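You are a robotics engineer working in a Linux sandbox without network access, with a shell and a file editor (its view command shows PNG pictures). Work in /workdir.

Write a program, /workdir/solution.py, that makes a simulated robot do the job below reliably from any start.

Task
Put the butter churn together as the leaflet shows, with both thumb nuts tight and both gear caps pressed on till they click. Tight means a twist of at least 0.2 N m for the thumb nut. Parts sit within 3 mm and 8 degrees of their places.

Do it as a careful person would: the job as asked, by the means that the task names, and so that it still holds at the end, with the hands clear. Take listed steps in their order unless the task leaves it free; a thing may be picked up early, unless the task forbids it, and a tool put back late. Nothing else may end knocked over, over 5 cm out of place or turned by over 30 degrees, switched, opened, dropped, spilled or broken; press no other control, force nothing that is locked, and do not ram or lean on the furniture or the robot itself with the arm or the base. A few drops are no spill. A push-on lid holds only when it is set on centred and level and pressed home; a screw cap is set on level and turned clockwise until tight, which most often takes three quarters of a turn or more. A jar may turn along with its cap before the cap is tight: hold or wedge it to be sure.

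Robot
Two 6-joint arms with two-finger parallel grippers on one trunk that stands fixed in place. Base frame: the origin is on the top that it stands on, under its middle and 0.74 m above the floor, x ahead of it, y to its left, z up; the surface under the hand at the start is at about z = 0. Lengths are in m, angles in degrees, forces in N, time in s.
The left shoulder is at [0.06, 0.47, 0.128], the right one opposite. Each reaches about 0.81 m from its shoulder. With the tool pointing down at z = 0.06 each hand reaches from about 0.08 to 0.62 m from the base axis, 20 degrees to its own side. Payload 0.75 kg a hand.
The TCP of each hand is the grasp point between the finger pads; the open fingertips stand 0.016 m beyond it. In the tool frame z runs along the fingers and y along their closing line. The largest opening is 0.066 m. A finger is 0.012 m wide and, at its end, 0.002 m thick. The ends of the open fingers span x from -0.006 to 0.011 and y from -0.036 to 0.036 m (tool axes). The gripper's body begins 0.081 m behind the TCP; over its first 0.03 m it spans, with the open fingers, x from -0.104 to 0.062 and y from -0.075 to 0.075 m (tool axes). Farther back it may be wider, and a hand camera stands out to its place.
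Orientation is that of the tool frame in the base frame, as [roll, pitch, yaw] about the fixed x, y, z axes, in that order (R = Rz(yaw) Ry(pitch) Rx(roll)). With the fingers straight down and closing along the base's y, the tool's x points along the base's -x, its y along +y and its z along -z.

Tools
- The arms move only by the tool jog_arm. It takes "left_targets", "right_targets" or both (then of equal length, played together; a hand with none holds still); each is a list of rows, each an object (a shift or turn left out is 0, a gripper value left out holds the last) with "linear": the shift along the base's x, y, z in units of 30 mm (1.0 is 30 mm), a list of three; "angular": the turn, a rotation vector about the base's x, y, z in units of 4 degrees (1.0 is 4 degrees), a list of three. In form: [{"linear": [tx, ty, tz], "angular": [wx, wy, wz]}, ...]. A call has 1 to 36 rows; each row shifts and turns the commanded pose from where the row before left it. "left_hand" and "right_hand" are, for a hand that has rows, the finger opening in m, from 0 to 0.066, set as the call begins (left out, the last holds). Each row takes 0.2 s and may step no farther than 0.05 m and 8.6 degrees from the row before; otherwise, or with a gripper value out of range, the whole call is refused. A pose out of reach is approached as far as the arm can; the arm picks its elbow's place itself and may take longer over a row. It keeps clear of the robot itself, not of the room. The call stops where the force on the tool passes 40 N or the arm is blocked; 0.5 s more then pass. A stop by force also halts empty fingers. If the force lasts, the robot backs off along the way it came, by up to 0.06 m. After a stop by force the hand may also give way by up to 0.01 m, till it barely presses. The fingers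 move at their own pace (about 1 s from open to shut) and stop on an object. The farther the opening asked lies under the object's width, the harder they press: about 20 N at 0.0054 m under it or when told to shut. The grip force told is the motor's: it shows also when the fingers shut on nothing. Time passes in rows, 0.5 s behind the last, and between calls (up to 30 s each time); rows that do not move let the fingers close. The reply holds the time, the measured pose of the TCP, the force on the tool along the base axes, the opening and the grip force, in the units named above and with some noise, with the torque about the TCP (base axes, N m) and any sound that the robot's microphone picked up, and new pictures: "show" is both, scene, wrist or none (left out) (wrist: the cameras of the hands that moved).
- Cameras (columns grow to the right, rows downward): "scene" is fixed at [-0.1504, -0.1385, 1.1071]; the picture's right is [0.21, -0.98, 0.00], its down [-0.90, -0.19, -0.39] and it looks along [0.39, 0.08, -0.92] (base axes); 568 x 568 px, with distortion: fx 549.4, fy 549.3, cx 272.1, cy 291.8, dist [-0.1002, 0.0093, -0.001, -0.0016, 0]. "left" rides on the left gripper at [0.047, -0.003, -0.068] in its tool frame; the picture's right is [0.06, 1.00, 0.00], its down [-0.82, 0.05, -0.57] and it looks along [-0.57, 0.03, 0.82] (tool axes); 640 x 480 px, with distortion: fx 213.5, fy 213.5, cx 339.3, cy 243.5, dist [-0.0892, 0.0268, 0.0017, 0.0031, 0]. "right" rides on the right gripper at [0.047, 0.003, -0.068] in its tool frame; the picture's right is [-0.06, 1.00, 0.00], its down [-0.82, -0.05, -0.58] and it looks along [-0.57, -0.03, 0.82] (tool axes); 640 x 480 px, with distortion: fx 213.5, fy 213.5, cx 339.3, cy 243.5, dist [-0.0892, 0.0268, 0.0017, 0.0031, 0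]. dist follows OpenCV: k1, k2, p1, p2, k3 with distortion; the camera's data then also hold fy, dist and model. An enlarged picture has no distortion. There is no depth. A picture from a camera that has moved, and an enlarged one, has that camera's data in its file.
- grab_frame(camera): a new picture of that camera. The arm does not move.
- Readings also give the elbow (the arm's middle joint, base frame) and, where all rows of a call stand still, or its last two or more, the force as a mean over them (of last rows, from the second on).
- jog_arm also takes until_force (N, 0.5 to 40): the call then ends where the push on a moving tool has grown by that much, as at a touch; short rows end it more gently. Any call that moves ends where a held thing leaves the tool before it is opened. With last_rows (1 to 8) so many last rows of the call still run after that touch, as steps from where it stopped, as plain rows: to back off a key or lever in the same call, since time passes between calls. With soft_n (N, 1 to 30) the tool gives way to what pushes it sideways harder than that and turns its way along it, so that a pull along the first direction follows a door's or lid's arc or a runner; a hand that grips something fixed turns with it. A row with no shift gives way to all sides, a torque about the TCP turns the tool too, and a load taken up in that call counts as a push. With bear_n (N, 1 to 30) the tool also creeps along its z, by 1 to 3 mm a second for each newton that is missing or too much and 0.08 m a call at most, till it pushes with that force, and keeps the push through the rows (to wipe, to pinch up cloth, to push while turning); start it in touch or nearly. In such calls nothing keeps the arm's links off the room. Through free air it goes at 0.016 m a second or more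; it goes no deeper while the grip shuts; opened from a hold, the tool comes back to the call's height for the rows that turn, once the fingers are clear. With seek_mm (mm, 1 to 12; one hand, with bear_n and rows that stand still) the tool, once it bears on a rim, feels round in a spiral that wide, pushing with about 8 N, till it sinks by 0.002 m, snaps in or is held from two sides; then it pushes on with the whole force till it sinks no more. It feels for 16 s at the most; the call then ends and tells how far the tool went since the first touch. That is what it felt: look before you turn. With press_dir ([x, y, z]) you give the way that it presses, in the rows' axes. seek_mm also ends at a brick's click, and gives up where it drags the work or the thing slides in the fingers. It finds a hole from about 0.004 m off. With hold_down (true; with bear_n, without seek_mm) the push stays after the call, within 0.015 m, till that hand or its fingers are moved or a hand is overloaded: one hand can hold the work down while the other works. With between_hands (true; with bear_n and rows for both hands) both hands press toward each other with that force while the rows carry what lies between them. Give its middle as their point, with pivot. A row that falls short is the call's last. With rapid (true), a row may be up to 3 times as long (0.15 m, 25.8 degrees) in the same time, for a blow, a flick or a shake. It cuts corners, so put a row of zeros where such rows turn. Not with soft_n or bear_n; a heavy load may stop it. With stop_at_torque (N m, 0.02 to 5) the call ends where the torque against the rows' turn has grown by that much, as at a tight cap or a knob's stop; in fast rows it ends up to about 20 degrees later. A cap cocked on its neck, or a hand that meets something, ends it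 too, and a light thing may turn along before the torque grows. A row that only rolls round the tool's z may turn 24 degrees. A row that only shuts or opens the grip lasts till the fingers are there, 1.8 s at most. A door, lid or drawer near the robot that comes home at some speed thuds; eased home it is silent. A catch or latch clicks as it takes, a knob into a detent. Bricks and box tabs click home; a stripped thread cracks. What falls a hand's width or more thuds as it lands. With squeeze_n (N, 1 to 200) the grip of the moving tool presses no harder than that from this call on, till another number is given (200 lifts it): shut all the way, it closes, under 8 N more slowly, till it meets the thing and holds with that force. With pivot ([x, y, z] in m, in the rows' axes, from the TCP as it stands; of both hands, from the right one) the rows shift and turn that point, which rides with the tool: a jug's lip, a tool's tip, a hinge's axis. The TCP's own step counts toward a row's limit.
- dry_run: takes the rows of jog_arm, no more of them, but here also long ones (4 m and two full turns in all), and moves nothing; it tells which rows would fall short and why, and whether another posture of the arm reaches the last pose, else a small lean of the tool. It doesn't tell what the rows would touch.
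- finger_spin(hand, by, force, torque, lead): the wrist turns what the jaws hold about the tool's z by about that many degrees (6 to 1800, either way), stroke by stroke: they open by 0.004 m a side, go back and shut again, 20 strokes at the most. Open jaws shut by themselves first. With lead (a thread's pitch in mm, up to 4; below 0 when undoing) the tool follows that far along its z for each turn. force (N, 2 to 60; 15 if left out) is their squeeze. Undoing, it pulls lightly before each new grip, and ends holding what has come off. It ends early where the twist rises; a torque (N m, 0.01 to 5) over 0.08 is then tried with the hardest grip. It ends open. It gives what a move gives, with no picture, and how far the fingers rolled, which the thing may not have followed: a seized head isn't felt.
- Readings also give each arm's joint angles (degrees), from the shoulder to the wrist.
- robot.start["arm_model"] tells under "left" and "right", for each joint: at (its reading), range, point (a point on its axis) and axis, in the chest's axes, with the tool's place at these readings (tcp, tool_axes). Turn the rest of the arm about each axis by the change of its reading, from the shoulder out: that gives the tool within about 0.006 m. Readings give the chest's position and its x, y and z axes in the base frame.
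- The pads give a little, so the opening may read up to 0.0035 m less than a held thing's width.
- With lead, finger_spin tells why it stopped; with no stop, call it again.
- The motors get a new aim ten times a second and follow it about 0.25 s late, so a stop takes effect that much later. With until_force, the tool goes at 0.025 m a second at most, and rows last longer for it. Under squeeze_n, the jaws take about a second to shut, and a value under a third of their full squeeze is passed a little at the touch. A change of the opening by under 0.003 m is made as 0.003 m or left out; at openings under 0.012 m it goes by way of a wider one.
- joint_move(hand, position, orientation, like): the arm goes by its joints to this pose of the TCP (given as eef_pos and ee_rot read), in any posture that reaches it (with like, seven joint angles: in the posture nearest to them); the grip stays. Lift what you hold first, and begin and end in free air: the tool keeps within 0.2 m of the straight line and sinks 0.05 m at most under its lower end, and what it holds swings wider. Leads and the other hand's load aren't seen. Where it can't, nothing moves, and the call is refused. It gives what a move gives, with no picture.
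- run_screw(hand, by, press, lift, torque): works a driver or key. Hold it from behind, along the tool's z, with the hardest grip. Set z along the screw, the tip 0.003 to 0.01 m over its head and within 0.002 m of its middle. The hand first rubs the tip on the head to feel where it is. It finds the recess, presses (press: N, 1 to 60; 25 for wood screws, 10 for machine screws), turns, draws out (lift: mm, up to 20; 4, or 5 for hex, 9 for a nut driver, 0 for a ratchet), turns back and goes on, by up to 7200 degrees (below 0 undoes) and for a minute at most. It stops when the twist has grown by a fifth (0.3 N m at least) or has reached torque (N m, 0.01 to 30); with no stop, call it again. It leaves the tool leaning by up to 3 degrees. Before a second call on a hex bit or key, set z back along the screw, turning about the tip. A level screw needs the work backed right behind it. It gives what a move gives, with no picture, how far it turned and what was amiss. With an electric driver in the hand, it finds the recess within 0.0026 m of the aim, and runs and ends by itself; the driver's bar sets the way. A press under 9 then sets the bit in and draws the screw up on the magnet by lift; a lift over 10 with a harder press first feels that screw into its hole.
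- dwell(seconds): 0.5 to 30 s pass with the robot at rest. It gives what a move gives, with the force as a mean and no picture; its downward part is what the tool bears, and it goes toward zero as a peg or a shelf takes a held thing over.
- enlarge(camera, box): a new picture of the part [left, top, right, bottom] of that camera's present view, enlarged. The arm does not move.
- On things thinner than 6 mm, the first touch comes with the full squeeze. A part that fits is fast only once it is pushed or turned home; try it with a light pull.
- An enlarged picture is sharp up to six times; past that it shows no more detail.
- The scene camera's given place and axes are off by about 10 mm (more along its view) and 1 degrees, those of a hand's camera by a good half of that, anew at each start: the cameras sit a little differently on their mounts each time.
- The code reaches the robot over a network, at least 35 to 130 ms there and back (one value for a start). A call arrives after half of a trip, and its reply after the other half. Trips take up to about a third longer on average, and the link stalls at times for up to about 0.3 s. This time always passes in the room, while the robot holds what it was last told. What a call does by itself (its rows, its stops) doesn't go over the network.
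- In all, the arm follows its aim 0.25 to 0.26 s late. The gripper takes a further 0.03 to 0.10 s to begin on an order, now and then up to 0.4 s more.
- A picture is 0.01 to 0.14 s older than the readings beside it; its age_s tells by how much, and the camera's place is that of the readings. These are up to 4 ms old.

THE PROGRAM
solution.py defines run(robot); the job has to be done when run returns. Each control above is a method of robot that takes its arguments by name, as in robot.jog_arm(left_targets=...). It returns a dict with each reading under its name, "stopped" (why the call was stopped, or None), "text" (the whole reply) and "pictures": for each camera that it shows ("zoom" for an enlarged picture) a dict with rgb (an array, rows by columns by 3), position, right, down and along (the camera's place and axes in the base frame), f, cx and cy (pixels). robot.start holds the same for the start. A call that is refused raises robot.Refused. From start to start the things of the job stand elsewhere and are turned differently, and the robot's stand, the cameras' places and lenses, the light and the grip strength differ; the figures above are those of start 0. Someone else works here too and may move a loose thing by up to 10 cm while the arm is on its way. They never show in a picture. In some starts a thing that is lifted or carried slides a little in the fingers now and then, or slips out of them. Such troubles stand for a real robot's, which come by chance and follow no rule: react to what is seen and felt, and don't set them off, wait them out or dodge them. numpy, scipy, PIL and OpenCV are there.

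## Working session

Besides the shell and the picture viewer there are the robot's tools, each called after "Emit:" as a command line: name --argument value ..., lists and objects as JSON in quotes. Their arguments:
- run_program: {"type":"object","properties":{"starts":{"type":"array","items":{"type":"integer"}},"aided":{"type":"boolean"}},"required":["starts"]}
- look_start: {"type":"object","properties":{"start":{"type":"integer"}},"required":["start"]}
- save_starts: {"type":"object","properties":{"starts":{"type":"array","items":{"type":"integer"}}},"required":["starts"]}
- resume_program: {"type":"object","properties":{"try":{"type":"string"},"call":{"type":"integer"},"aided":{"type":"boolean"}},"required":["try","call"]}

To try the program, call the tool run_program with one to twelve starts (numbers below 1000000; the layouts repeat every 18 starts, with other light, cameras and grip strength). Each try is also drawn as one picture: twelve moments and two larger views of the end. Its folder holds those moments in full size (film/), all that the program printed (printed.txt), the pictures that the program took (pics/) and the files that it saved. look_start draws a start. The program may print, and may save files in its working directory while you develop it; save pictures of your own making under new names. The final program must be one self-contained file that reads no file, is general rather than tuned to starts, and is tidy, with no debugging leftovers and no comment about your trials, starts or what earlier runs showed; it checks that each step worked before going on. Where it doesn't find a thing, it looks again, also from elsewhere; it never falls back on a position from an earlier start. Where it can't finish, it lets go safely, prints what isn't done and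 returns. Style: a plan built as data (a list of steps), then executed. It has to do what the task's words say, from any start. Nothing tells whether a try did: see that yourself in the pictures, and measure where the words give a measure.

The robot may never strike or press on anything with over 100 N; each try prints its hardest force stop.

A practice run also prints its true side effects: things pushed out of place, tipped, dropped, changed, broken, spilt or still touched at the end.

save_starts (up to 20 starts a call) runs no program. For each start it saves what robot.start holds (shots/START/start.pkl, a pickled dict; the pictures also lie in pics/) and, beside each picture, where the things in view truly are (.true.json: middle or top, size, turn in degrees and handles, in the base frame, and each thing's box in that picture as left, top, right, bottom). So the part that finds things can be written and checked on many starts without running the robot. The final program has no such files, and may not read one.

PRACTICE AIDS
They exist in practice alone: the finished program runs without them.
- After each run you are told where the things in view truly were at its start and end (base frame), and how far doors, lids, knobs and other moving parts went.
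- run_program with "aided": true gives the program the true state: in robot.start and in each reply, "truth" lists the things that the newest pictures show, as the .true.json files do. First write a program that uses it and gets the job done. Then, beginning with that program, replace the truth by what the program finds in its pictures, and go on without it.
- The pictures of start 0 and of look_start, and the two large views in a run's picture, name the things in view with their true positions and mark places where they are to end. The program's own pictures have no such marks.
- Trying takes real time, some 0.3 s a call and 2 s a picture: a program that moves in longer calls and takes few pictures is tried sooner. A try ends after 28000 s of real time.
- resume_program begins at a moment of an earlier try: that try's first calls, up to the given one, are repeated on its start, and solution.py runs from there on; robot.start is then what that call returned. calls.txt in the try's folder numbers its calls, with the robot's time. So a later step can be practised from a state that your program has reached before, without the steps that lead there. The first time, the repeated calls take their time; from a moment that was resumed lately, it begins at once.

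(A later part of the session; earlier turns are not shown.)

```bash
cd /workdir && cat src/30_parts.py src/40_arm.py
```

```text
# ---------------------------------------------------------------- the gripper and the things

FINGER_EDGE = [(15.19, 14.67, -14), (9.15, 1.49, 16), (9.15, -0.08, 16), (-0.85, -0.08, 16), (-11.43, 2.89, -14)]
FINGER = [(16, (-0.85, 9.15), (-0.08, 1.49)), (-14, (-11.43, 15.19), (2.89, 14.67)), (-36, (-20, 20), (5, 25)),
          (-50, (-28, 30), (6, 29)), (-78, (-28, 30), (6, 29))]
GRIPPER_BODY = [Hull([*product((-24, 24), (-77, 77), [-76]), *product((-35, 35), (-77, 77), [-100, -114])]),
                Hull(product((24, 64), (-13, 13), (-100, -68))),
                Hull(product((-118, -35), (-24, 24), (-148, -99))),
                Hull(product((-38, 38), (-38, 38), (-225, -112)))]
PAD, FINGERTIP = np.array([3, 0, 13]), np.array([4.15, 0, 16])
ARM_LINK = Hull(product((-20, 320), (-35, 35), (-35, 35)))


def finger_points(points, opening):
    return [(np.array(points) + Y * opening / 2) * [1, side, 1] for side in (1, -1)]


@lru_cache(maxsize=None)
def fingers(opening):
    levels = [list(product(xs, ys, [z])) for z, xs, ys in FINGER]
    return [Hull(points) for part in (levels[:3], levels[2:]) for points in finger_points(sum(part, []), opening)]


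def finger_edges(opening):
    left, right = finger_points(FINGER_EDGE, opening)
    return Shape(1.0).wire(left).wire(right)


BOARD_HEIGHT = 12.0
BOARD_SIZES = {"dasher board": (260, 240), "lid board": (260, 280)}
BOARDS = {name: Shape(5).prism([rectangle(*size)], 0, BOARD_HEIGHT, 2) for name, size in BOARD_SIZES.items()}
HOLDER, HOLDER_FLOOR = (-85, 75), 16.0
HOLDER_SHAPE = Shape(3).turned([(16, BOARD_HEIGHT), (16, 36)], [(5, HOLDER_FLOOR), (5, 36)], at=HOLDER)

PLATE_SIZE, PLATE_TOP, BEARING_TOP, JAR_TOP, STUD_TOP, POST_SPAN = (200, 140), 17.5, 46.0, 119.2, 144.5, 78.0
LID_LEVEL, LID_THICKNESS, KNOB, AXLE, BOSS_TOP = 121.5, 6.5, (0, -43), (0, 55), 15.3


def stand_shape():
    bearing = Shape(1.5).turned([(12, 24, 0, 0.3), (12, BEARING_TOP, 0.3)], [(4.9, 24), (4.9, BEARING_TOP)])
    stud = [(2.8, JAR_TOP), (2.8, STUD_TOP, 0.8)]
    post = Shape(2).turned([(9, PLATE_TOP), (9, 22.5), (5.4, 22.5), (5.4, JAR_TOP), *stud])
    jar = Shape(5).turned([(59.8, PLATE_TOP), (59.8, JAR_TOP)], [(56, 24), (56, JAR_TOP)], solid=False)
    plate = Shape(5).prism([rectangle(*PLATE_SIZE)], 0, PLATE_TOP, 2.5)
    return (plate.joined(bearing, weight=2).joined(jar, weight=0.4)
            .joined(post, shift(POST_SPAN)).joined(post, shift(-POST_SPAN)))


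def shaft_shape():
    return (Shape(1.5).turned([(4, 0, 1.5), (4, 20), (10.5, 20), (10.5, 24)])
            .prism([rectangle(7.9, 7.9)], 24, 85)
            .turned([(4, 85), (4, 108.6, 0.5)])
            .prism([rectangle(5.3, 5.3)], 108.6, 122)
            .turned([(2.2, 122), (2.2, 130, 1.5)]))


def paddle_shape():
    shape = Shape(2.5).prism([polar(12.1, np.arange(24) * 15), rectangle(8.7, 8.7)[::-1]], 0, 22)
    for quarter in range(4):
        shape = shape.joined(Shape(2.5).prism([rectangle(38, 7) + [27, 0]], 0, 22, 1), turn(Z, 90 * quarter))
    return shape


def spacer_shape():
    return Shape(1.5).turned([(11.4, 0, 0, 0), (12, 0.6), (12, 13.4), (11.4, 14, 0, 0.3)],
                             [(6.2, 0), (6.2, 13), (7.2, 14)])


def lid_shape():
    top = LID_THICKNESS
    shape = Shape(3).turned([(63.25, 0), (63.25, top, 0.7)], [(8.5, 0), (8.5, top - 0.8), (9.3, top)])
    for x in (77.5, -77.5):
        ear = Shape(2).turned([(13.25, 0), (13.25, top, 0.5)], [(3.7, 0), (3.7, top - 1), (4.7, top)], at=(x, 0))
        shape = shape.joined(ear.prism([rectangle(14, 22.75) + [x - np.sign(x) * 14, 0]], 0, top - 0.3))
    knob = Shape(2).turned([(10, top), (10, top + 8, 0, 0), (11, top + 8, 0, 0), (11, 29.5, 3)], at=KNOB)
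    axle = Shape(1).turned([(8, top), (8, BOSS_TOP), (4.9, BOSS_TOP), (4.9, 28, 1), (2.2, 28), (2.2, 36, 1)], at=AXLE)
    return shape.joined(knob).joined(axle)


def nut_shape():
    body, face = (polar(np.tile([radius, radius - 0.85], 24), np.arange(48) * 7.5) for radius in (13.6, 13.05))
    return (Shape(1.5).prism([body], 4.2, 13.35, upright=False, weight=0.7, gap=rectangle(10, 10))
            .prism([face], 13.35, 14, upright=False, foot=0, gap=rectangle(10, 10))
            .turned([(8.5, 0, 0.5), (8.5, 4.2, 0, 0), (7.5, 4.2, 0, 0), (7.5, 14, 0, 0)],
                    [(3.45, 0), (3.45, 13), (4.45, 14)]))


def bushing_shape():
    return Shape(1.5).turned([(8, 0, 0.5), (8, 8.5, 0, 0), (12.5, 8.5), (12.5, 15.5), (12, 16, 0, 0.3)],
                             [(4.3, 0), (4.3, 15.3), (5, 16)])


def wheel_shape():
    teeth = toothed(32, [(37.2, 1.97), (40, 1.66), (42.35, 0.65)])
    disc = Shape(2.5).prism([teeth, polar(5.3, -np.arange(24) * 15)], 0, 12, upright=False)
    handle = Shape(2).turned([(5.5, 12), (5.5, 17, 0, 0), (8.5, 20, 2), (9.1, 46, 4)], at=(27.5, 0))
    return handle.joined(disc, turn(Z, 360 / 64))


def gear_shape():
    teeth = toothed(12, [(12.2, 1.93), (15.08, 1.54), (17.27, 0.62)])
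    return Shape(1.5).prism([teeth, rectangle(5.94, 5.94)[::-1]], 0, 12, upright=False)


def gear_hole_shape():
    shape = Shape(0.5).prism([rectangle(24, 24), rectangle(5.94, 5.94)[::-1]], 0, 12, upright=False)
    shape.edges = shape.edges[np.linalg.norm(shape.edges[:, :2], axis=1) < 6]
    return shape


def cap_shape():
    groove = [(8.5, 8.15, 0, 0.6), (8.25, 8.55, 0, 0), (8.5, 8.95, 0, 0.6)]
    bore = [(3.5, 0, 0, 0.5), (2.3, 1), (2.3, 9, 0, 0), (0, 9, 0, 0), (0, 13.9, 0, 0)]
    return Shape(1.0).turned([(8.5, 0, 0.5), *groove, (8.5, 10.85), (5, 13.9)], bore)


@dataclass(eq=False)
class Kind:
    """A kind of part, with its origin under its middle.

    It fits the same after a turn by `period` degrees (0: any turn), its finest pattern repeats after
    `ripple` degrees, and it may be found tipped by up to `tumble` degrees (90: both faces are alike).
    It is pinched at `grip`, where it is `width` wide, from one of the `azimuths`, and it goes on
    its guide by its `holes`.
    """

    name: str
    shape: Shape
    hue: str = "wood"
    period: float = 0
    ripple: float = 0
    tumble: float = 180
    grip: tuple = (0, 0, 7)
    width: float = 0
    azimuths: tuple = tuple(range(0, 360, 15))
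    holes: tuple = ((0, 0),)

    def __post_init__(self):
        self.balls = self.shape.balls()
        rims = self.shape.edges[self.shape.edges[:, 6:12].any(1)]
        points, roundings = rims[:, :3], rims[:, 12:13]
        self.height = np.max(points[:, 2:] + roundings)
        self.radius = np.linalg.norm(points[:, :2], axis=1).max()
        self.middle = self.height / 2 * Z
        self.size = np.hypot(self.radius, self.height / 2)
        directions = unit(list(product((-2, -1, 0, 1, 2), (-2, -1, 0, 1, 2), (-2, 0, 2))))
        farthest = np.argmax(points @ directions.T + roundings, 0)
        self.hull = Hull(points[farthest] + roundings[farthest] * directions)

    def turned(self, axes):
        """The part after that turn about its middle."""
        return pose(self.middle) @ axes @ pose(-self.middle)

    def alike(self, place, reference):
        """Of the places that look the same as that one, the nearest to the reference."""
        if self.tumble == 90 and place[:3, 2] @ reference[:3, 2] < 0:
            place = place @ self.turned(turn(X, 180))
        spin, step = heading(inverse(place) @ reference), self.period or self.ripple
        return place @ turn(Z, step * round(spin / step) if step else spin)


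STAND = Kind("stand", stand_shape(), period=180, ripple=180)
JAR_BALLS = [(*polar(58.3, angle), z, 2) for angle in range(0, 360, 8) for z in (45, 70, 95)]
STAND.balls = np.vstack([STAND.balls, JAR_BALLS])
SHAFT = Kind("shaft", shaft_shape(), period=90, ripple=90, grip=(0, 0, 102), width=8)
PADDLE = Kind("paddle", paddle_shape(), period=90, ripple=90, tumble=90, grip=(0, 0, 17), width=24.2,
              azimuths=(45, 135, 225, 315))
SPACER = Kind("spacer", spacer_shape(), "blue", tumble=90, width=24)
LID = Kind("lid", lid_shape(), "red", period=360, ripple=360, tumble=20, grip=(*KNOB, 18), width=22,
           azimuths=(240, 255, 270, 285, 300), holes=((POST_SPAN, 0), (-POST_SPAN, 0)))
NUT = Kind("thumb nut", nut_shape(), "brass", ripple=15, grip=(0, 0, 6), width=26.5)
BUSHING = Kind("bushing", bushing_shape(), "white", grip=(0, 0, 13), width=25)
WHEEL = Kind("crank wheel", wheel_shape(), "white", period=360, ripple=11.25, tumble=20, grip=(27.5, 0, 30), width=18,
             azimuths=tuple(range(-90, 105, 15)))
GEAR = Kind("small gear", gear_shape(), "brass", period=90, ripple=30, tumble=90, grip=(0, 0, 6.5), width=33.5,
            azimuths=tuple(range(15, 360, 30)))
CAP = Kind("gear cap", cap_shape(), "green", grip=(0, 0, 6.5), width=17)
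GEAR_HOLE = gear_hole_shape()
LOOKALIKES = (NUT, GEAR, BUSHING)


# ---------------------------------------------------------------- arms

ELBOW_ROOM = 566


class Linkage:
    """An arm's geometry. Its six angles, in degrees, are waist, shoulder and elbow, then roll,
    pitch and spin of the wrist; all are zero when the arm points straight ahead."""

    TOOL = pose(axes=np.array([[0, 0, 1.0], [0, 1, 0], [-1, 0, 0]]))

    def __init__(self, model, chest_height):
        points = np.array(model["point"]) * 1000
        tcp = np.array(model["tcp"]) * 1000
        self.shoulder = points[1] + chest_height * Z
        self.upper, self.fore, self.hand = np.linalg.norm(np.diff([*points[[1, 3, 5]], tcp], axis=0), axis=1)
        start = self.angles(pose(tcp + chest_height * Z, np.array(model["tool_axes"]).T))
        real = [0, 1, 3, 4, 5, 6]
        self.limits = np.array(model["range"])[real]
        self.limits[1:3] += (start - np.array(model["at"])[real])[1:3, None]
        self.limits[4, 1] -= 5

    def frames(self, angles):
        """The frames of upper arm, forearm and tool."""
        upper = pose(self.shoulder) @ turn(Z, angles[0]) @ turn(Y, angles[1])
        fore = upper @ shift(x=self.upper) @ turn(Y, angles[2]) @ turn(X, angles[3])
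        wrist = fore @ shift(x=self.fore) @ turn(Y, angles[4]) @ turn(X, angles[5])
        return upper, fore, wrist @ shift(x=self.hand) @ self.TOOL

    def tool(self, angles):
        return self.frames(angles)[2]

    def angles(self, tool):
        x, y, z = tool[:3, 3] - self.hand * tool[:3, 2] - self.shoulder
        bend = np.arccos(np.clip((x * x + y * y + z * z - self.upper ** 2 - self.fore ** 2)
                                 / (2 * self.upper * self.fore), -1, 1))
        rise = (np.arctan2(z, np.hypot(x, y))
                + np.arctan2(self.fore * np.sin(bend), self.upper + self.fore * np.cos(bend)))
        waist = np.arctan2(y, x)
        rest = (rotation(waist * Z) @ rotation((bend - rise) * Y)).T @ tool[:3, :3] @ self.TOOL[:3, :3].T
        return np.degrees([waist, -rise, bend, np.arctan2(rest[1, 0], -rest[2, 0]),
                           np.arccos(np.clip(rest[0, 0], -1, 1)), np.arctan2(rest[0, 1], rest[0, 2])])

    def slack(self, angles):
        """About how many degrees the arm is from a joint's end, from full stretch, from a straight
        wrist, and from an elbow that sticks out over the table's end."""
        elbow = self.shoulder[1] + self.upper * np.cos(np.radians(angles[1])) * np.sin(np.radians(angles[0]))
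        return min(np.min(angles - self.limits[:, 0]), np.min(self.limits[:, 1] - angles),
                   (angles[2] - 20) / 2, angles[4] - 12, 100 - abs(angles[3]), (ELBOW_ROOM - abs(elbow)) / 4)


class Arm:
    """One arm with its hand camera. Poses are true ones unless they are called readings; `aim` is
    the direction that the fingers are told to have."""

    SAG = 1.35

    def __init__(self, robot, name):
        self.robot, self.name = robot, name
        self.linkage = Linkage(robot.start["arm_model"][name], round(1000 * robot.start["chest position"][2]))
        self.offsets = np.zeros(6)
        self.flange = np.eye(4)
        self.lens = View(robot.start["pictures"][name])
        self.clicks = 0
        self.note(robot.start)
        self.mount = self.told_mount = inverse(self.reading) @ self.lens.frame
        self.mount_score = 0.0
        self.aim = self.unsagged()
        self.jaws = self.opening
        self.load = None

    def note(self, reply):
        axes = Rotation.from_euler("xyz", reply[f"{self.name}_ee_rot"], degrees=True).as_matrix()
        self.reading = pose(1000 * np.array(reply[f"{self.name}_eef_pos"]), axes)
        self.force = np.array(reply[f"{self.name}_wrist_force"])
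        self.opening = 1000 * reply[f"{self.name}_opening"]
        return self.listen(reply)

    def listen(self, reply):
        heard = [line for line in reply["text"].splitlines() if line.startswith("heard")]
        self.clicks += any("click" in line or "snap" in line for line in heard)
        return reply

    def unsagged(self):
        """The direction that the fingers would have if the joints did not give under the arm's weight."""
        hinge = np.cross(Z, self.reading[:3, 3] - self.linkage.shoulder)
        return apply(turn(hinge, -self.SAG), self.reading[:3, 2])

    def unload(self):
        if self.load:
            self.load.place = self.tool @ self.load.grip
            self.load.grip = self.load = None

    def true(self, reading):
        return self.linkage.tool(self.linkage.angles(reading) + self.offsets) @ self.flange

    def angles(self, tool):
        """The angles that the motors read when the tool truly is at that pose."""
        return self.linkage.angles(tool @ inverse(self.flange)) - self.offsets

    def told(self, tool):
        return self.linkage.tool(self.angles(tool))

    @property
    def tool(self):
        return self.true(self.reading)

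    def slack(self, tool):
        return self.linkage.slack(self.angles(tool))

    def reaches(self, tool):
        """Whether the arm can take that pose; close to its own base the robot is asked, with a margin."""
        slack = self.slack(tool)
        if slack < 2 or self.angles(tool)[2] < 130:
            return slack >= 2
        inward = unit((self.linkage.shoulder - tool[:3, 3]) * [1, 1, 0])
        here, there = self.linkage.angles(self.reading), self.angles(pose(10 * inward - 6 * Z) @ tool)
        stops = [self.linkage.tool(here + share * (there - here)) for share in np.linspace(0, 1, 7)]
        steps = [change(*pair) for pair in zip(stops, stops[1:])]
        return "fall short" not in self.robot.dry_run(**{f"{self.name}_targets": as_rows(steps)})["text"]

    def raised(self, tool, height, inward=0.0):
        """That pose at least so high, and drawn toward the shoulder as asked or as reach demands."""
        home = (self.linkage.shoulder - tool[:3, 3]) * [1, 1, 0]
        inward = min(inward, max(np.linalg.norm(home) - 220, 0))
        for extra in range(0, 200, 10):
            result = pose(max(height - tool[2, 3], 0) * Z + (inward + extra) * unit(home)) @ tool
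            if self.slack(result) > min(3, self.slack(tool) - 0.01):
                return result
        return tool

    def sweep(self, first, last):
        """Joint angles from first to last, in steps that a row can take."""
        shares = np.linspace(0, 1, 7)
        tools = [self.linkage.tool(first + share * (last - first)) for share in shares]
        count = int(6 * max(max(gap(a, b) / 36, twist(a, b) / 7.5) for a, b in zip(tools, tools[1:]))) + 1
        return [first + (last - first) * (i + 1) / count for i in range(count)]

    def play(self, steps, jaws=None, **options):
        """Moves the command by the steps, one for each row: a shift and a rotation vector in base
        axes. Tells whether the rows were ended by the twist that was asked for."""
        if jaws is not None:
            self.jaws = float(np.clip(jaws, 0, 66))
            options[f"{self.name}_hand"] = self.jaws / 1000
        for batch in np.split(np.array(steps), range(36, len(steps), 36)):
            reply = self.note(self.robot.jog_arm(**{f"{self.name}_targets": as_rows(batch)}, **options))
            if reply["stopped"] or "out of reach" in reply["text"]:
                return self.ended_early(reply["stopped"] or "")
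            for step in batch:
                self.aim = rotation(step[3:]) @ self.aim
        return False

    def ended_early(self, reason):
        self.aim = self.unsagged()
        twisted, slipped = "the torque grew" in reason, "left the tool" in reason
        if slipped and self.load:
            self.unload()
            raise Lost(f"a part slipped out of the {self.name} hand")
        if reason and not twisted and not slipped:
            raise Setback(f"the {self.name} arm was stopped: {reason}")
        return twisted

    def follow(self, readings, jaws=None):
        self.play([change(*pair) for pair in zip([self.reading] + readings, readings)], jaws)

    def go(self, goal, stride):
        """Moves straight toward the goal, by as much as the tool is short of it."""
        self.follow(between(self.reading, self.told(goal), stride))

    def nudge(self, way, spin=(0, 0, 0)):
        self.play([np.r_[limited(way, 40), limited(spin, np.radians(5))]])

    def relax(self):
        """Takes back the sideways pull that was needed to overcome the joints' friction."""
        self.nudge(limited(0.5 * self.force * [1, 1, 0], 3.5))

    def settle(self, goal, within):
        """Works the tool through the joints' friction to a goal close by."""
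        for _ in range(8):
            if gap(self.tool, goal) > within:
                self.nudge(*np.split(0.8 * change(self.tool, goal), 2))
        self.relax()

    def back_off(self):
        """Takes a push away, till the tool begins to rise."""
        height = self.reading[2, 3]
        for _ in range(12):
            if self.reading[2, 3] < height + 3:
                self.nudge(10 * Z)

    @property
    def spin(self):
        return self.linkage.angles(self.reading)[5]

    def roll(self, degrees, stride, way=(0, 0, 0), **options):
        """Turns the hand about its own axis, clockwise as seen from the wrist, and shifts it meanwhile."""
        count = int(abs(degrees) / stride) + 1
        return self.play([np.r_[way, self.aim * np.radians(degrees)] / count] * count, **options)

    def hold(self, rows, **options):
        self.play(np.zeros((rows, 6)), **options)

    def grip(self, jaws):
        """Opens or shuts the fingers and waits for them."""
        self.hold(2 + int(abs(jaws - self.opening) / 15), jaws=jaws)

    def picture(self, around=None, radius=0.0):
        """A new picture, if asked enlarged to a ball round that point."""
        if around is None:
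            picture = self.listen(self.robot.grab_frame(camera=self.name))["pictures"][self.name]
        else:
            self.lens.frame = self.tool @ self.mount
            half = np.clip(radius * self.lens.scale(around), 40, 230) * np.array([4 / 3, 1])
            size = np.array([self.lens.width, self.lens.height])
            middle = np.clip(self.lens.project(around), half, size - half)
            box = np.r_[middle - half, middle + half].round().astype(int).tolist()
            picture = self.listen(self.robot.enlarge(camera=self.name, box=box))["pictures"]["zoom"]
        view = View(picture)
        view.arm, view.reading = self, view.frame @ inverse(self.told_mount)
        view.screens = self.screens(self.posed(view).tool)
        return view

    def survey_picture(self):
        """A new picture of the whole view, with the fingers marked on it."""
        view = self.picture()
        view.cover(fingers(round(self.opening)), view.tool)
        view.screens = view.screens[len(fingers(0)):]
        return view

    def screens(self, tool):
        """What rides with the hand and hides things from its camera."""
        load = [(self.load.kind.shape, tool @ self.load.grip)] if self.load else []
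        return [(finger, tool) for finger in fingers(round(self.opening))] + load

    def foreseen(self, tool):
        """The camera's view from that pose, without a picture."""
        view = copy(self.lens)
        view.frame, view.screens = tool @ self.mount, self.screens(tool)
        return view

    def posed(self, view):
        view.tool = self.true(view.reading)
        view.frame = view.tool @ self.mount
        return view


def as_rows(steps):
    return [{"linear": (step[:3] / 30).tolist(), "angular": (np.degrees(step[3:]) / 4).tolist()}
            for step in np.array(steps)]


def gap(first, second):
    return np.linalg.norm(first[:3, 3] - second[:3, 3])


def twist(first, second):
    """The angle of the turn from one pose to another."""
    return np.degrees(np.linalg.norm(change(first, second)[3:]))


def change(start, end):
    """The shift and the rotation vector, in base axes, from one pose to another."""
    return np.r_[end[:3, 3] - start[:3, 3], rotation_vector(end[:3, :3] @ start[:3, :3].T)]


def between(start, end, stride):
    """Poses along the straight way, the end included."""
    way, spin = np.split(change(start, end), 2)
    count = int(max(gap(start, end) / stride, twist(start, end) / 7)) + 1
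    return [pose(start[:3, 3] + share * way, rotation(share * spin) @ start[:3, :3])
            for share in np.arange(1, count + 1) / count]


def upright(position, azimuth=0.0, lean=0.0):
    """A tool pose with the fingers down. The camera looks toward the azimuth; a lean tips the
    fingers that way too."""
    return pose(position) @ turn(Z, azimuth) @ turn(Y, 180 - lean)
```

```bash
cd /workdir && cat src/60_scene.py src/70_measure.py
```

```text
# ---------------------------------------------------------------- the table and the ways over it

@dataclass(eq=False)
class Thing:
    """A part. While an arm holds it, `grip` is its pose in that arm's tool frame and `origin` where it
    lay. It is `seen_by` the arm that has measured it since it was last touched, and `fitted` once
    it has been seen on its seat. A cap has `clicked` once it was heard to go home."""

    kind: Kind
    place: np.ndarray
    grip: np.ndarray = None
    origin: np.ndarray = None
    fitted: bool = False
    clicked: bool = False
    seen_by: Arm = None
    tries: int = 0

    @property
    def middle(self):
        return apply(self.place, self.kind.middle)

    @property
    def tilt(self):
        return angle_between(self.place[:3, 2], Z)


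def placed(frame, balls):
    return np.c_[apply(frame, balls[:, :3]), balls[:, 3]]


BOARD_BALLS = {name: shape.balls() for name, shape in BOARDS.items()}
BOARD_BALLS["dasher board"] = np.vstack([BOARD_BALLS["dasher board"], HOLDER_SHAPE.balls()])
LEAFLET_BALLS = np.array([(0.454 * up + 6, y, 0.891 * up, 8) for up in range(0, 300, 14) for y in range(-210, 211, 15)])
MAST_BALLS = [(0, 0, z, 60 if z < 60 else 35) for z in range(0, 500, 20)]
FOOT_BALLS = [(60 + x, side * 470 + y, z, 10) for side in (1, -1) for radius, z in ((98, 10), (60, 45), (60, 70))
              for x, y in polar(radius, np.arange(0, 360, 8))]


class Scene:
    """What is known of the table: the fixed things, the parts and the arms."""

    def __init__(self, robot):
        self.robot = robot
        self.arms = [Arm(robot, "left"), Arm(robot, "right")]
        self.boards = {}
        self.clutter = np.zeros((0, 4))
        self.things = []
        self.seated = {}
        self.false_hints = []
        self.misses = []
        self.surveys = 0

    def fitted(self, kind=None):
        return [thing for thing in self.things if thing.fitted and kind in (None, thing.kind)]

    def loose(self, kind):
        return [thing for thing in self.things if thing.kind is kind and thing not in self.seated.values()]

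    def doubt(self, kind, arm, tool):
        """A cost for a grip that is like those that have failed."""
        return 4 * sum((other, hand) == (kind, arm) and twist(tried, tool) < 28 for other, hand, tried in self.misses)

    def letdowns(self, kind, point):
        """How often a close look has found no such part at that point."""
        return sum(other is kind and np.linalg.norm(hint - point) < 15 for other, hint in self.false_hints)

    def homeward(self, point):
        """The level direction from the point to the nearer shoulder."""
        return unit(min(((arm.linkage.shoulder - point) * [1, 1, 0] for arm in self.arms), key=np.linalg.norm))

    def obstacles(self, *without):
        boards = [placed(place, BOARD_BALLS[name]) for name, place in self.boards.items()]
        parts = [placed(thing.place, thing.kind.balls) for thing in self.things
                 if thing.grip is None and thing not in without]
        return np.vstack([MAST_BALLS, FOOT_BALLS, self.clutter, *boards, *parts])

    def ground(self, points):
        """The height of the table, board or plate under the points."""
        heights = np.zeros(np.shape(points)[:-1])
        slabs = [(place, BOARD_SIZES[name], BOARD_HEIGHT) for name, place in self.boards.items()]
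        for place, size, top in slabs + [(stand.place, PLATE_SIZE, PLATE_TOP) for stand in self.fitted(STAND)]:
            heights[np.all(np.abs(apply(inverse(place), points)[..., :2]) < np.array(size) / 2, -1)] = top
        return heights

    def rested(self, kind, place):
        """That place raised or lowered till the part touches the ground, if it is near the ground."""
        points = apply(place, kind.balls[:, :3])
        height = np.min(points[:, 2] - kind.balls[:, 3] * (kind is SHAFT) - self.ground(points))
        return shift(z=-height * (height < 12)) @ place

    def room(self, hulls, frame, obstacles):
        """How far those solids are from the nearest obstacle or from the ground."""
        corners = apply(frame, np.vstack([hull.corners for hull in hulls]))
        near = obstacles[np.all((obstacles[:, :3] > corners.min(0) - 70) & (obstacles[:, :3] < corners.max(0) + 70), 1)]
        local = apply(inverse(frame), near[:, :3])
        return min(np.min(corners[:, 2] - self.ground(corners)),
                   *(np.min(hull.distance(local) - near[:, 3], initial=40) for hull in hulls))

    def body_room(self, arm, tool, obstacles):
        upper, fore, _ = arm.linkage.frames(arm.angles(tool))
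        tall = obstacles[obstacles[:, 2] > 90]
        links = [self.room([ARM_LINK], link, tall) for link in (upper, fore)]
        return min(self.room(GRIPPER_BODY, tool, obstacles), *links)

    def travel_room(self, arm, tool, obstacles):
        opening = round(max(arm.opening, arm.jaws))
        rooms = [self.body_room(arm, tool, obstacles), self.room(fingers(opening), tool, obstacles)]
        if arm.load:
            rooms.append(self.room([arm.load.kind.hull], tool @ arm.load.grip, obstacles))
        return min(rooms)

    def route(self, arm, goal):
        """The lowest way to the goal that keeps clear of everything, as legs of joint angles."""
        obstacles = self.obstacles()
        ends = [arm.tool, goal]
        rooms = [self.travel_room(arm, end, obstacles) for end in ends]
        best, best_margin = None, -np.inf
        heights = 0, 80, 120, 160, 200, 240, 280, 310
        for height, inward, ahead in (*product(heights, (0, 90), [0]), *product(heights, [0], [270])):
            high = [arm.raised(shift(max(ahead - end[0, 3], 0) * (ahead > 0)) @ end, height, inward) for end in ends]
            stops = [arm.angles(end) for end in (ends[0], *high, goal)]
            legs = [arm.sweep(a, b) for a, b in zip(stops, stops[1:]) if np.abs(b - a).max() > 0.01]
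            margin = np.inf
            for angles in sum(legs, []):
                tool = arm.linkage.tool(angles + arm.offsets)
                needed = min(25, *(room + 0.2 * gap(tool, end) - 2 for room, end in zip(rooms, ends)))
                margin = min(margin, (self.travel_room(arm, tool, obstacles) - needed) / max(needed, 8))
                if margin < min(best_margin, 0):
                    break
            if margin > best_margin:
                best, best_margin = legs, margin
            if margin >= 0:
                break
        if best_margin < -1:
            raise Setback(f"the {arm.name} arm has no free way")
        return best

    def travel(self, arm, goal, jaws=None):
        """Takes the arm to the goal, once the other arm is out of the way."""
        self.park(self.arms[arm is self.arms[0]])
        self.move(arm, goal, jaws)

    def move(self, arm, goal, jaws=None):
        if jaws is not None:
            arm.jaws = jaws
        for _ in range(3):
            readings = [arm.linkage.tool(angles) for leg in self.route(arm, goal) for angles in leg + leg[-1:]]
            arm.follow(readings or [arm.reading], jaws)
            if gap(arm.tool, goal) < 25 and twist(arm.tool, goal) < 8:
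                return
        raise Setback(f"the {arm.name} arm did not get where it was going")

    def park(self, arm):
        goal = upright((240, np.sign(arm.linkage.shoulder[1]) * 540, 260))
        if gap(arm.tool, goal) > 30:
            self.move(arm, goal, 66)


# ---------------------------------------------------------------- close looks

CLOSE, FAR = (16, 10, 7, 5, 3), (6, 4, 3, 2.5, 2)
VIEWPOINTS = [(0, 0), *polar(22, np.arange(4) * 90), *polar(45, np.arange(8) * 45 + 22), *polar(75, np.arange(8) * 45)]
PAST_THE_LID = [*polar(120, np.arange(8) * 45 + 22)]


def merit(found):
    return (found.score - 0.15) * found.count ** 0.4


def rough_fits(views, shape, guesses, prior, reach, screens, reaches):
    """Fits from the guesses and from their likeliest shifts by up to `reach` mm, each with its
    guess; the best comes first."""
    starts = [(guess, guess) for guess in guesses] if len(guesses) < 20 else []
    shifted = [(score, guess, place) for guess in guesses if reach
               for score, place in slide(views[0], shape, guess, reach, screens, keep=2)]
    starts += [entry[1:] for entry in sorted(shifted, key=lambda entry: -entry[0])[:24]]
    found = [(fit(views, shape, place, prior, reaches, screens, guess), guess)
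             for guess, place in starts or [(guesses[0], guesses[0])]]
    return sorted(found, key=lambda pair: -merit(pair[0]))


def best_fit(views, shape, guesses, prior, reach, screens=(), reaches=CLOSE):
    rough = rough_fits(views, shape, guesses, prior, reach, screens, reaches[:2])
    fine = [fit(views, shape, found.place, prior, reaches[2:], screens, guess) for found, guess in rough[:5]]
    for found in fine:
        singles = [fit([view], shape, found.place, firmness(0.5, 0.5, 0.3, 0.3), reaches[2:], screens)
                   for view in views]
        found.score = sum(one.score * one.count for one in singles) / (sum(one.count for one in singles) + 1e-9)
    return max(fine, key=merit)


def triangulate(views, kind, place, reach, screens):
    """Moves the part to where the views' lines of sight to it meet. Gives that place, and the views
    each moved by the little that its line misses it."""
    middle, lines = apply(place, kind.middle), []
    for view in views:
        found, _ = rough_fits([view], kind.shape, [place], firmness(5, 5, 2, 2), reach, screens, CLOSE[1:4])[0]
        point = apply(found.place, kind.middle)
        ray = unit(point - view.eye)
        lines.append((np.eye(3) - np.outer(ray, ray), point - middle))
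    way = np.linalg.solve(sum(across for across, _ in lines) + 0.003 * np.eye(3),
                          sum(across @ point for across, point in lines))
    misses = [limited(across @ (way - point), 1.3) for across, point in lines]
    return pose(way) @ place, [view.shifted(miss) for view, miss in zip(views, misses)]


def spun(kind, place):
    """The place, and those near it that a fit could not tell from it by itself."""
    shares = (0, -1, 1) if 0 < kind.ripple < 45 else (0,)
    return [place @ turn(Z, share * kind.ripple / 3) for share in shares]


def insight(view, shape, place, point, radius):
    """How much the shape's edges near that point tell of its position, as an information matrix.
    It counts for little unless the picture holds all that is near."""
    trace = Trace(view, shape, place, limit=400)
    if not len(trace.points):
        return 1e-3 * np.eye(3)
    near = np.exp(-np.sum((apply(place, trace.points) - point) ** 2, 1) / radius ** 2)
    whole = view.shows(point + radius * np.vstack([np.eye(3), -np.eye(3)])).mean() ** 6
    slopes = trace.jacobian(place)[:, :3]
    return whole * (slopes.T * trace.weight * near) @ slopes + 1e-3 * np.eye(3)


def stereo(scene, arm, base, shape, place, points, radius):
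    """Takes pictures of the shape round each of the points, from those two poses near `base` that
    tell most. The last ones taken come first."""
    obstacles, options = scene.obstacles(), []
    for offset in VIEWPOINTS + (PAST_THE_LID if arm.load and arm.load.kind is LID else []):
        tools = (shift(*offset, up) @ base for up in (0, 20, 45, 80))
        tool = next((t for t in tools if arm.slack(t) > 2 and scene.travel_room(arm, t, obstacles) > 17), None)
        if tool is not None:
            view = arm.foreseen(tool)
            options.append((tool, np.array([insight(view, shape, place, point, 0.7 * radius) for point in points])))
    pairs = sorted(combinations(options, 2), key=lambda two: np.einsum("kii->", np.linalg.inv(two[0][1] + two[1][1])))
    pair = next((two for two in pairs[:40] if all(arm.reaches(tool) for tool, _ in two)), None)
    if pair is None:
        raise Setback("there is no place to look from")
    views = []
    for tool, _ in sorted(pair, key=lambda option: -gap(option[0], base)):
        scene.travel(arm, tool)
        views += [arm.picture(point, radius) for point in points]
    return views[::-1]


def spins(kind):
    """Turns about the part's axis, so many that a fit from one of them finds the true one."""
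    span = kind.period or kind.ripple
    if not span:
        return [np.eye(4)]
    return [turn(Z, spin) for spin in np.arange(0, span, np.clip(kind.ripple / 3, span / 32, 15))]


def tumbles(kind):
    """Turns to all the directions that the part's axis may have."""
    count = int(np.clip(0.12 * kind.size ** 2, 70, 400)) if kind.tumble > 45 else 170
    heights = 1 - 2 * (np.arange(count) + 0.5) / count
    directions = np.c_[polar(np.sqrt(1 - heights ** 2), 137.508 * np.arange(count)), heights]
    rolls = spins(kind)[:{GEAR: 3, NUT: 1, SHAFT: 1}.get(kind)]
    return [swing(Z, direction) @ roll for direction in directions if angle_between(direction, Z) < kind.tumble + 3
            for roll in rolls]


def mistakable(kind):
    """Moves that leave much of the part's outline as it was."""
    if kind is SHAFT:
        return [shift(z=along) @ kind.turned(turn(X, flip)) for along in range(-24, 25, 6) for flip in (0, 180)]
    return spins(kind) + ([kind.turned(turn(X, 180))] if kind.tumble == 180 else [])


def find_pose(views, kind, guesses, reach, screens):
    """Finds how a part of that kind lies: in each view alone, and then in all of them."""
    vague, rough = firmness(10, 10, 12, 8), firmness(4, 4, 8, 8)
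    leads = [found.place for view in views
             for found, _ in rough_fits([view], kind.shape, guesses, vague, reach, screens, CLOSE[:3])[:2]]
    best = []
    for _ in range(2):
        options = [triangulate(views, kind, place, reach, screens) for place in leads]
        options = [(fit(seen, kind.shape, place, rough, CLOSE, screens), seen) for place, seen in options]
        found, seen = max(options + best, key=lambda option: merit(option[0]))
        best = [(found, seen)]
        others = [found.place @ move for move in mistakable(kind)]
        leads = [best_fit(seen, kind.shape, others, firmness(4, 4, 5, 5), 3, screens).place]
    return found if kind is not GEAR else keyed(seen, found, screens)


def keyed(views, gear, screens=()):
    """The gear's fit, turned by whole teeth so that its square hole fits too."""
    firm = firmness(0.1, 0.1, 0.1, 0.5)
    scores = {spin: fit(views, GEAR_HOLE, gear.place @ turn(Z, spin), firm, (4, 3), screens).score
              for spin in (0, -GEAR.ripple, GEAR.ripple)}
    gear.place = gear.place @ turn(Z, max(scores, key=lambda spin: scores[spin] + 0.06 * (spin == 0)))
    return gear


def measure_loose(scene, arm, thing, base):
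    """Finds how a loose part lies, and makes sure that it is the right part."""
    views = stereo(scene, arm, base, thing.kind.shape, thing.place, [thing.middle], 1.15 * thing.kind.size + 16)
    thing.place, thing.seen_by = recognise(scene, views, thing), arm


def recognise(scene, views, thing):
    kind = thing.kind
    screens = [(other.kind.shape, other.place) for other in scene.fitted() if gap(other.place, thing.place) < 200]

    def search(other, middle, turns, reach=18):
        guesses = [scene.rested(other, pose(middle) @ axes @ pose(-other.middle)) for axes in turns]
        return find_pose(views, other, guesses, reach, screens)

    known = pose(axes=thing.place)
    leaning = [turn(np.r_[polar(1, 45 * i), 0], tip) @ known for i in range(8) for tip in (7, 14) if kind.size > 30]
    found = search(kind, thing.middle, spun(kind, known) + spins(kind) + leaning)
    needed = (0.4 if kind is LID else 0.46) - 0.04 * min(scene.letdowns(kind, thing.middle), 2)
    if found.score < needed + 0.06 or kind.size < 20 and angle_between(found.place[:3, 2], Z) > 4:
        found = max(found, search(kind, thing.middle, tumbles(kind)), key=merit)
    middle = apply(found.place, kind.middle)
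    rivals = [search(other, middle, [pose(axes=found.place) @ spin for spin in spins(other)[:3]], 4)
              for other in LOOKALIKES if kind in LOOKALIKES and other is not kind]
    twins = [other for other in scene.fitted(kind) if np.linalg.norm(other.middle - middle) < 12]
    if found.score < needed or found.count < 70 or twins or any(rival.score > found.score + 0.05 for rival in rivals):
        scene.false_hints.append((kind, thing.middle))
        raise Lost(f"the {kind.name} is not where it was seen")
    return kind.alike(found.place, swing(Z, Z + 0.3 * scene.homeward(middle)))


def measure_load(arm):
    """Finds how the part sits in the fingers; False if it cannot be made out."""
    thing, kind = arm.load, arm.load.kind
    if arm.opening < min(kind.width, kind.height) - 5:
        arm.unload()
        raise Lost(f"the {kind.name} is not in the fingers")
    view = arm.picture(apply(arm.tool @ thing.grip, kind.middle), 1.3 * kind.size + 4)
    view.screens = [screen for screen in view.screens if screen[0] is not kind.shape]
    found = best_fit([view], kind.shape, spun(kind, view.tool @ thing.grip), firmness(2, 2, 4, 5), 6)
    if found.score < 0.5:
        pivots = [pose(PAD) @ turn(Y, tip) @ pose(-PAD) for tip in (-32, -20, -10, 10, 20, 32)]
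        found = max(found, best_fit([view], kind.shape, [view.tool @ pivot @ thing.grip for pivot in pivots],
                                    firmness(4, 4, 6, 6), 10), key=merit)
    if kind is GEAR:
        found = keyed([view], found)
    if found.score > 0.36:
        thing.grip = inverse(view.tool) @ kind.alike(found.place, view.tool @ thing.grip)
    thing.place = view.tool @ thing.grip
    return found.score > 0.36


def churn_shape(scene):
    """All that is put together so far, in the stand's frame."""
    stand, *parts = scene.fitted()
    shape = STAND.shape
    for part in parts:
        within = inverse(stand.place) @ part.place
        shape = shape.joined(part.kind.shape, pose(within[:3, 3]) @ turn(Z, heading(within)))
    return shape


def measure_churn(scene, views, spin, reach, screens=()):
    """Finds the place of the stand with all that is on it; `spin` is how well its turn is known."""
    shape, place = churn_shape(scene), scene.fitted(STAND)[0].place
    level = pose(place[:3, 3]) @ turn(Z, heading(place))
    guesses = [level @ turn(Z, share * spin) for share in ((0, -2, 2) if spin > 1 else (0,))]
    found = best_fit(views, shape, guesses, firmness(reach / 2, 1.5, 0.05, spin), reach, screens)
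    if found.score < 0.24:
        raise Lost("the stand is not where it was")
    move_churn(scene, found.place)


def move_churn(scene, place):
    correction = place @ inverse(scene.fitted(STAND)[0].place)
    for thing in {*scene.fitted(), *scene.seated.values()}:
        thing.place = correction @ thing.place


def measure_fitted(scene, views, thing, guesses, prior, reach):
    screens = [(other.kind.shape, other.place) for other in scene.fitted() if other is not thing]
    return best_fit(views, thing.kind.shape, guesses, prior, reach, screens)
```

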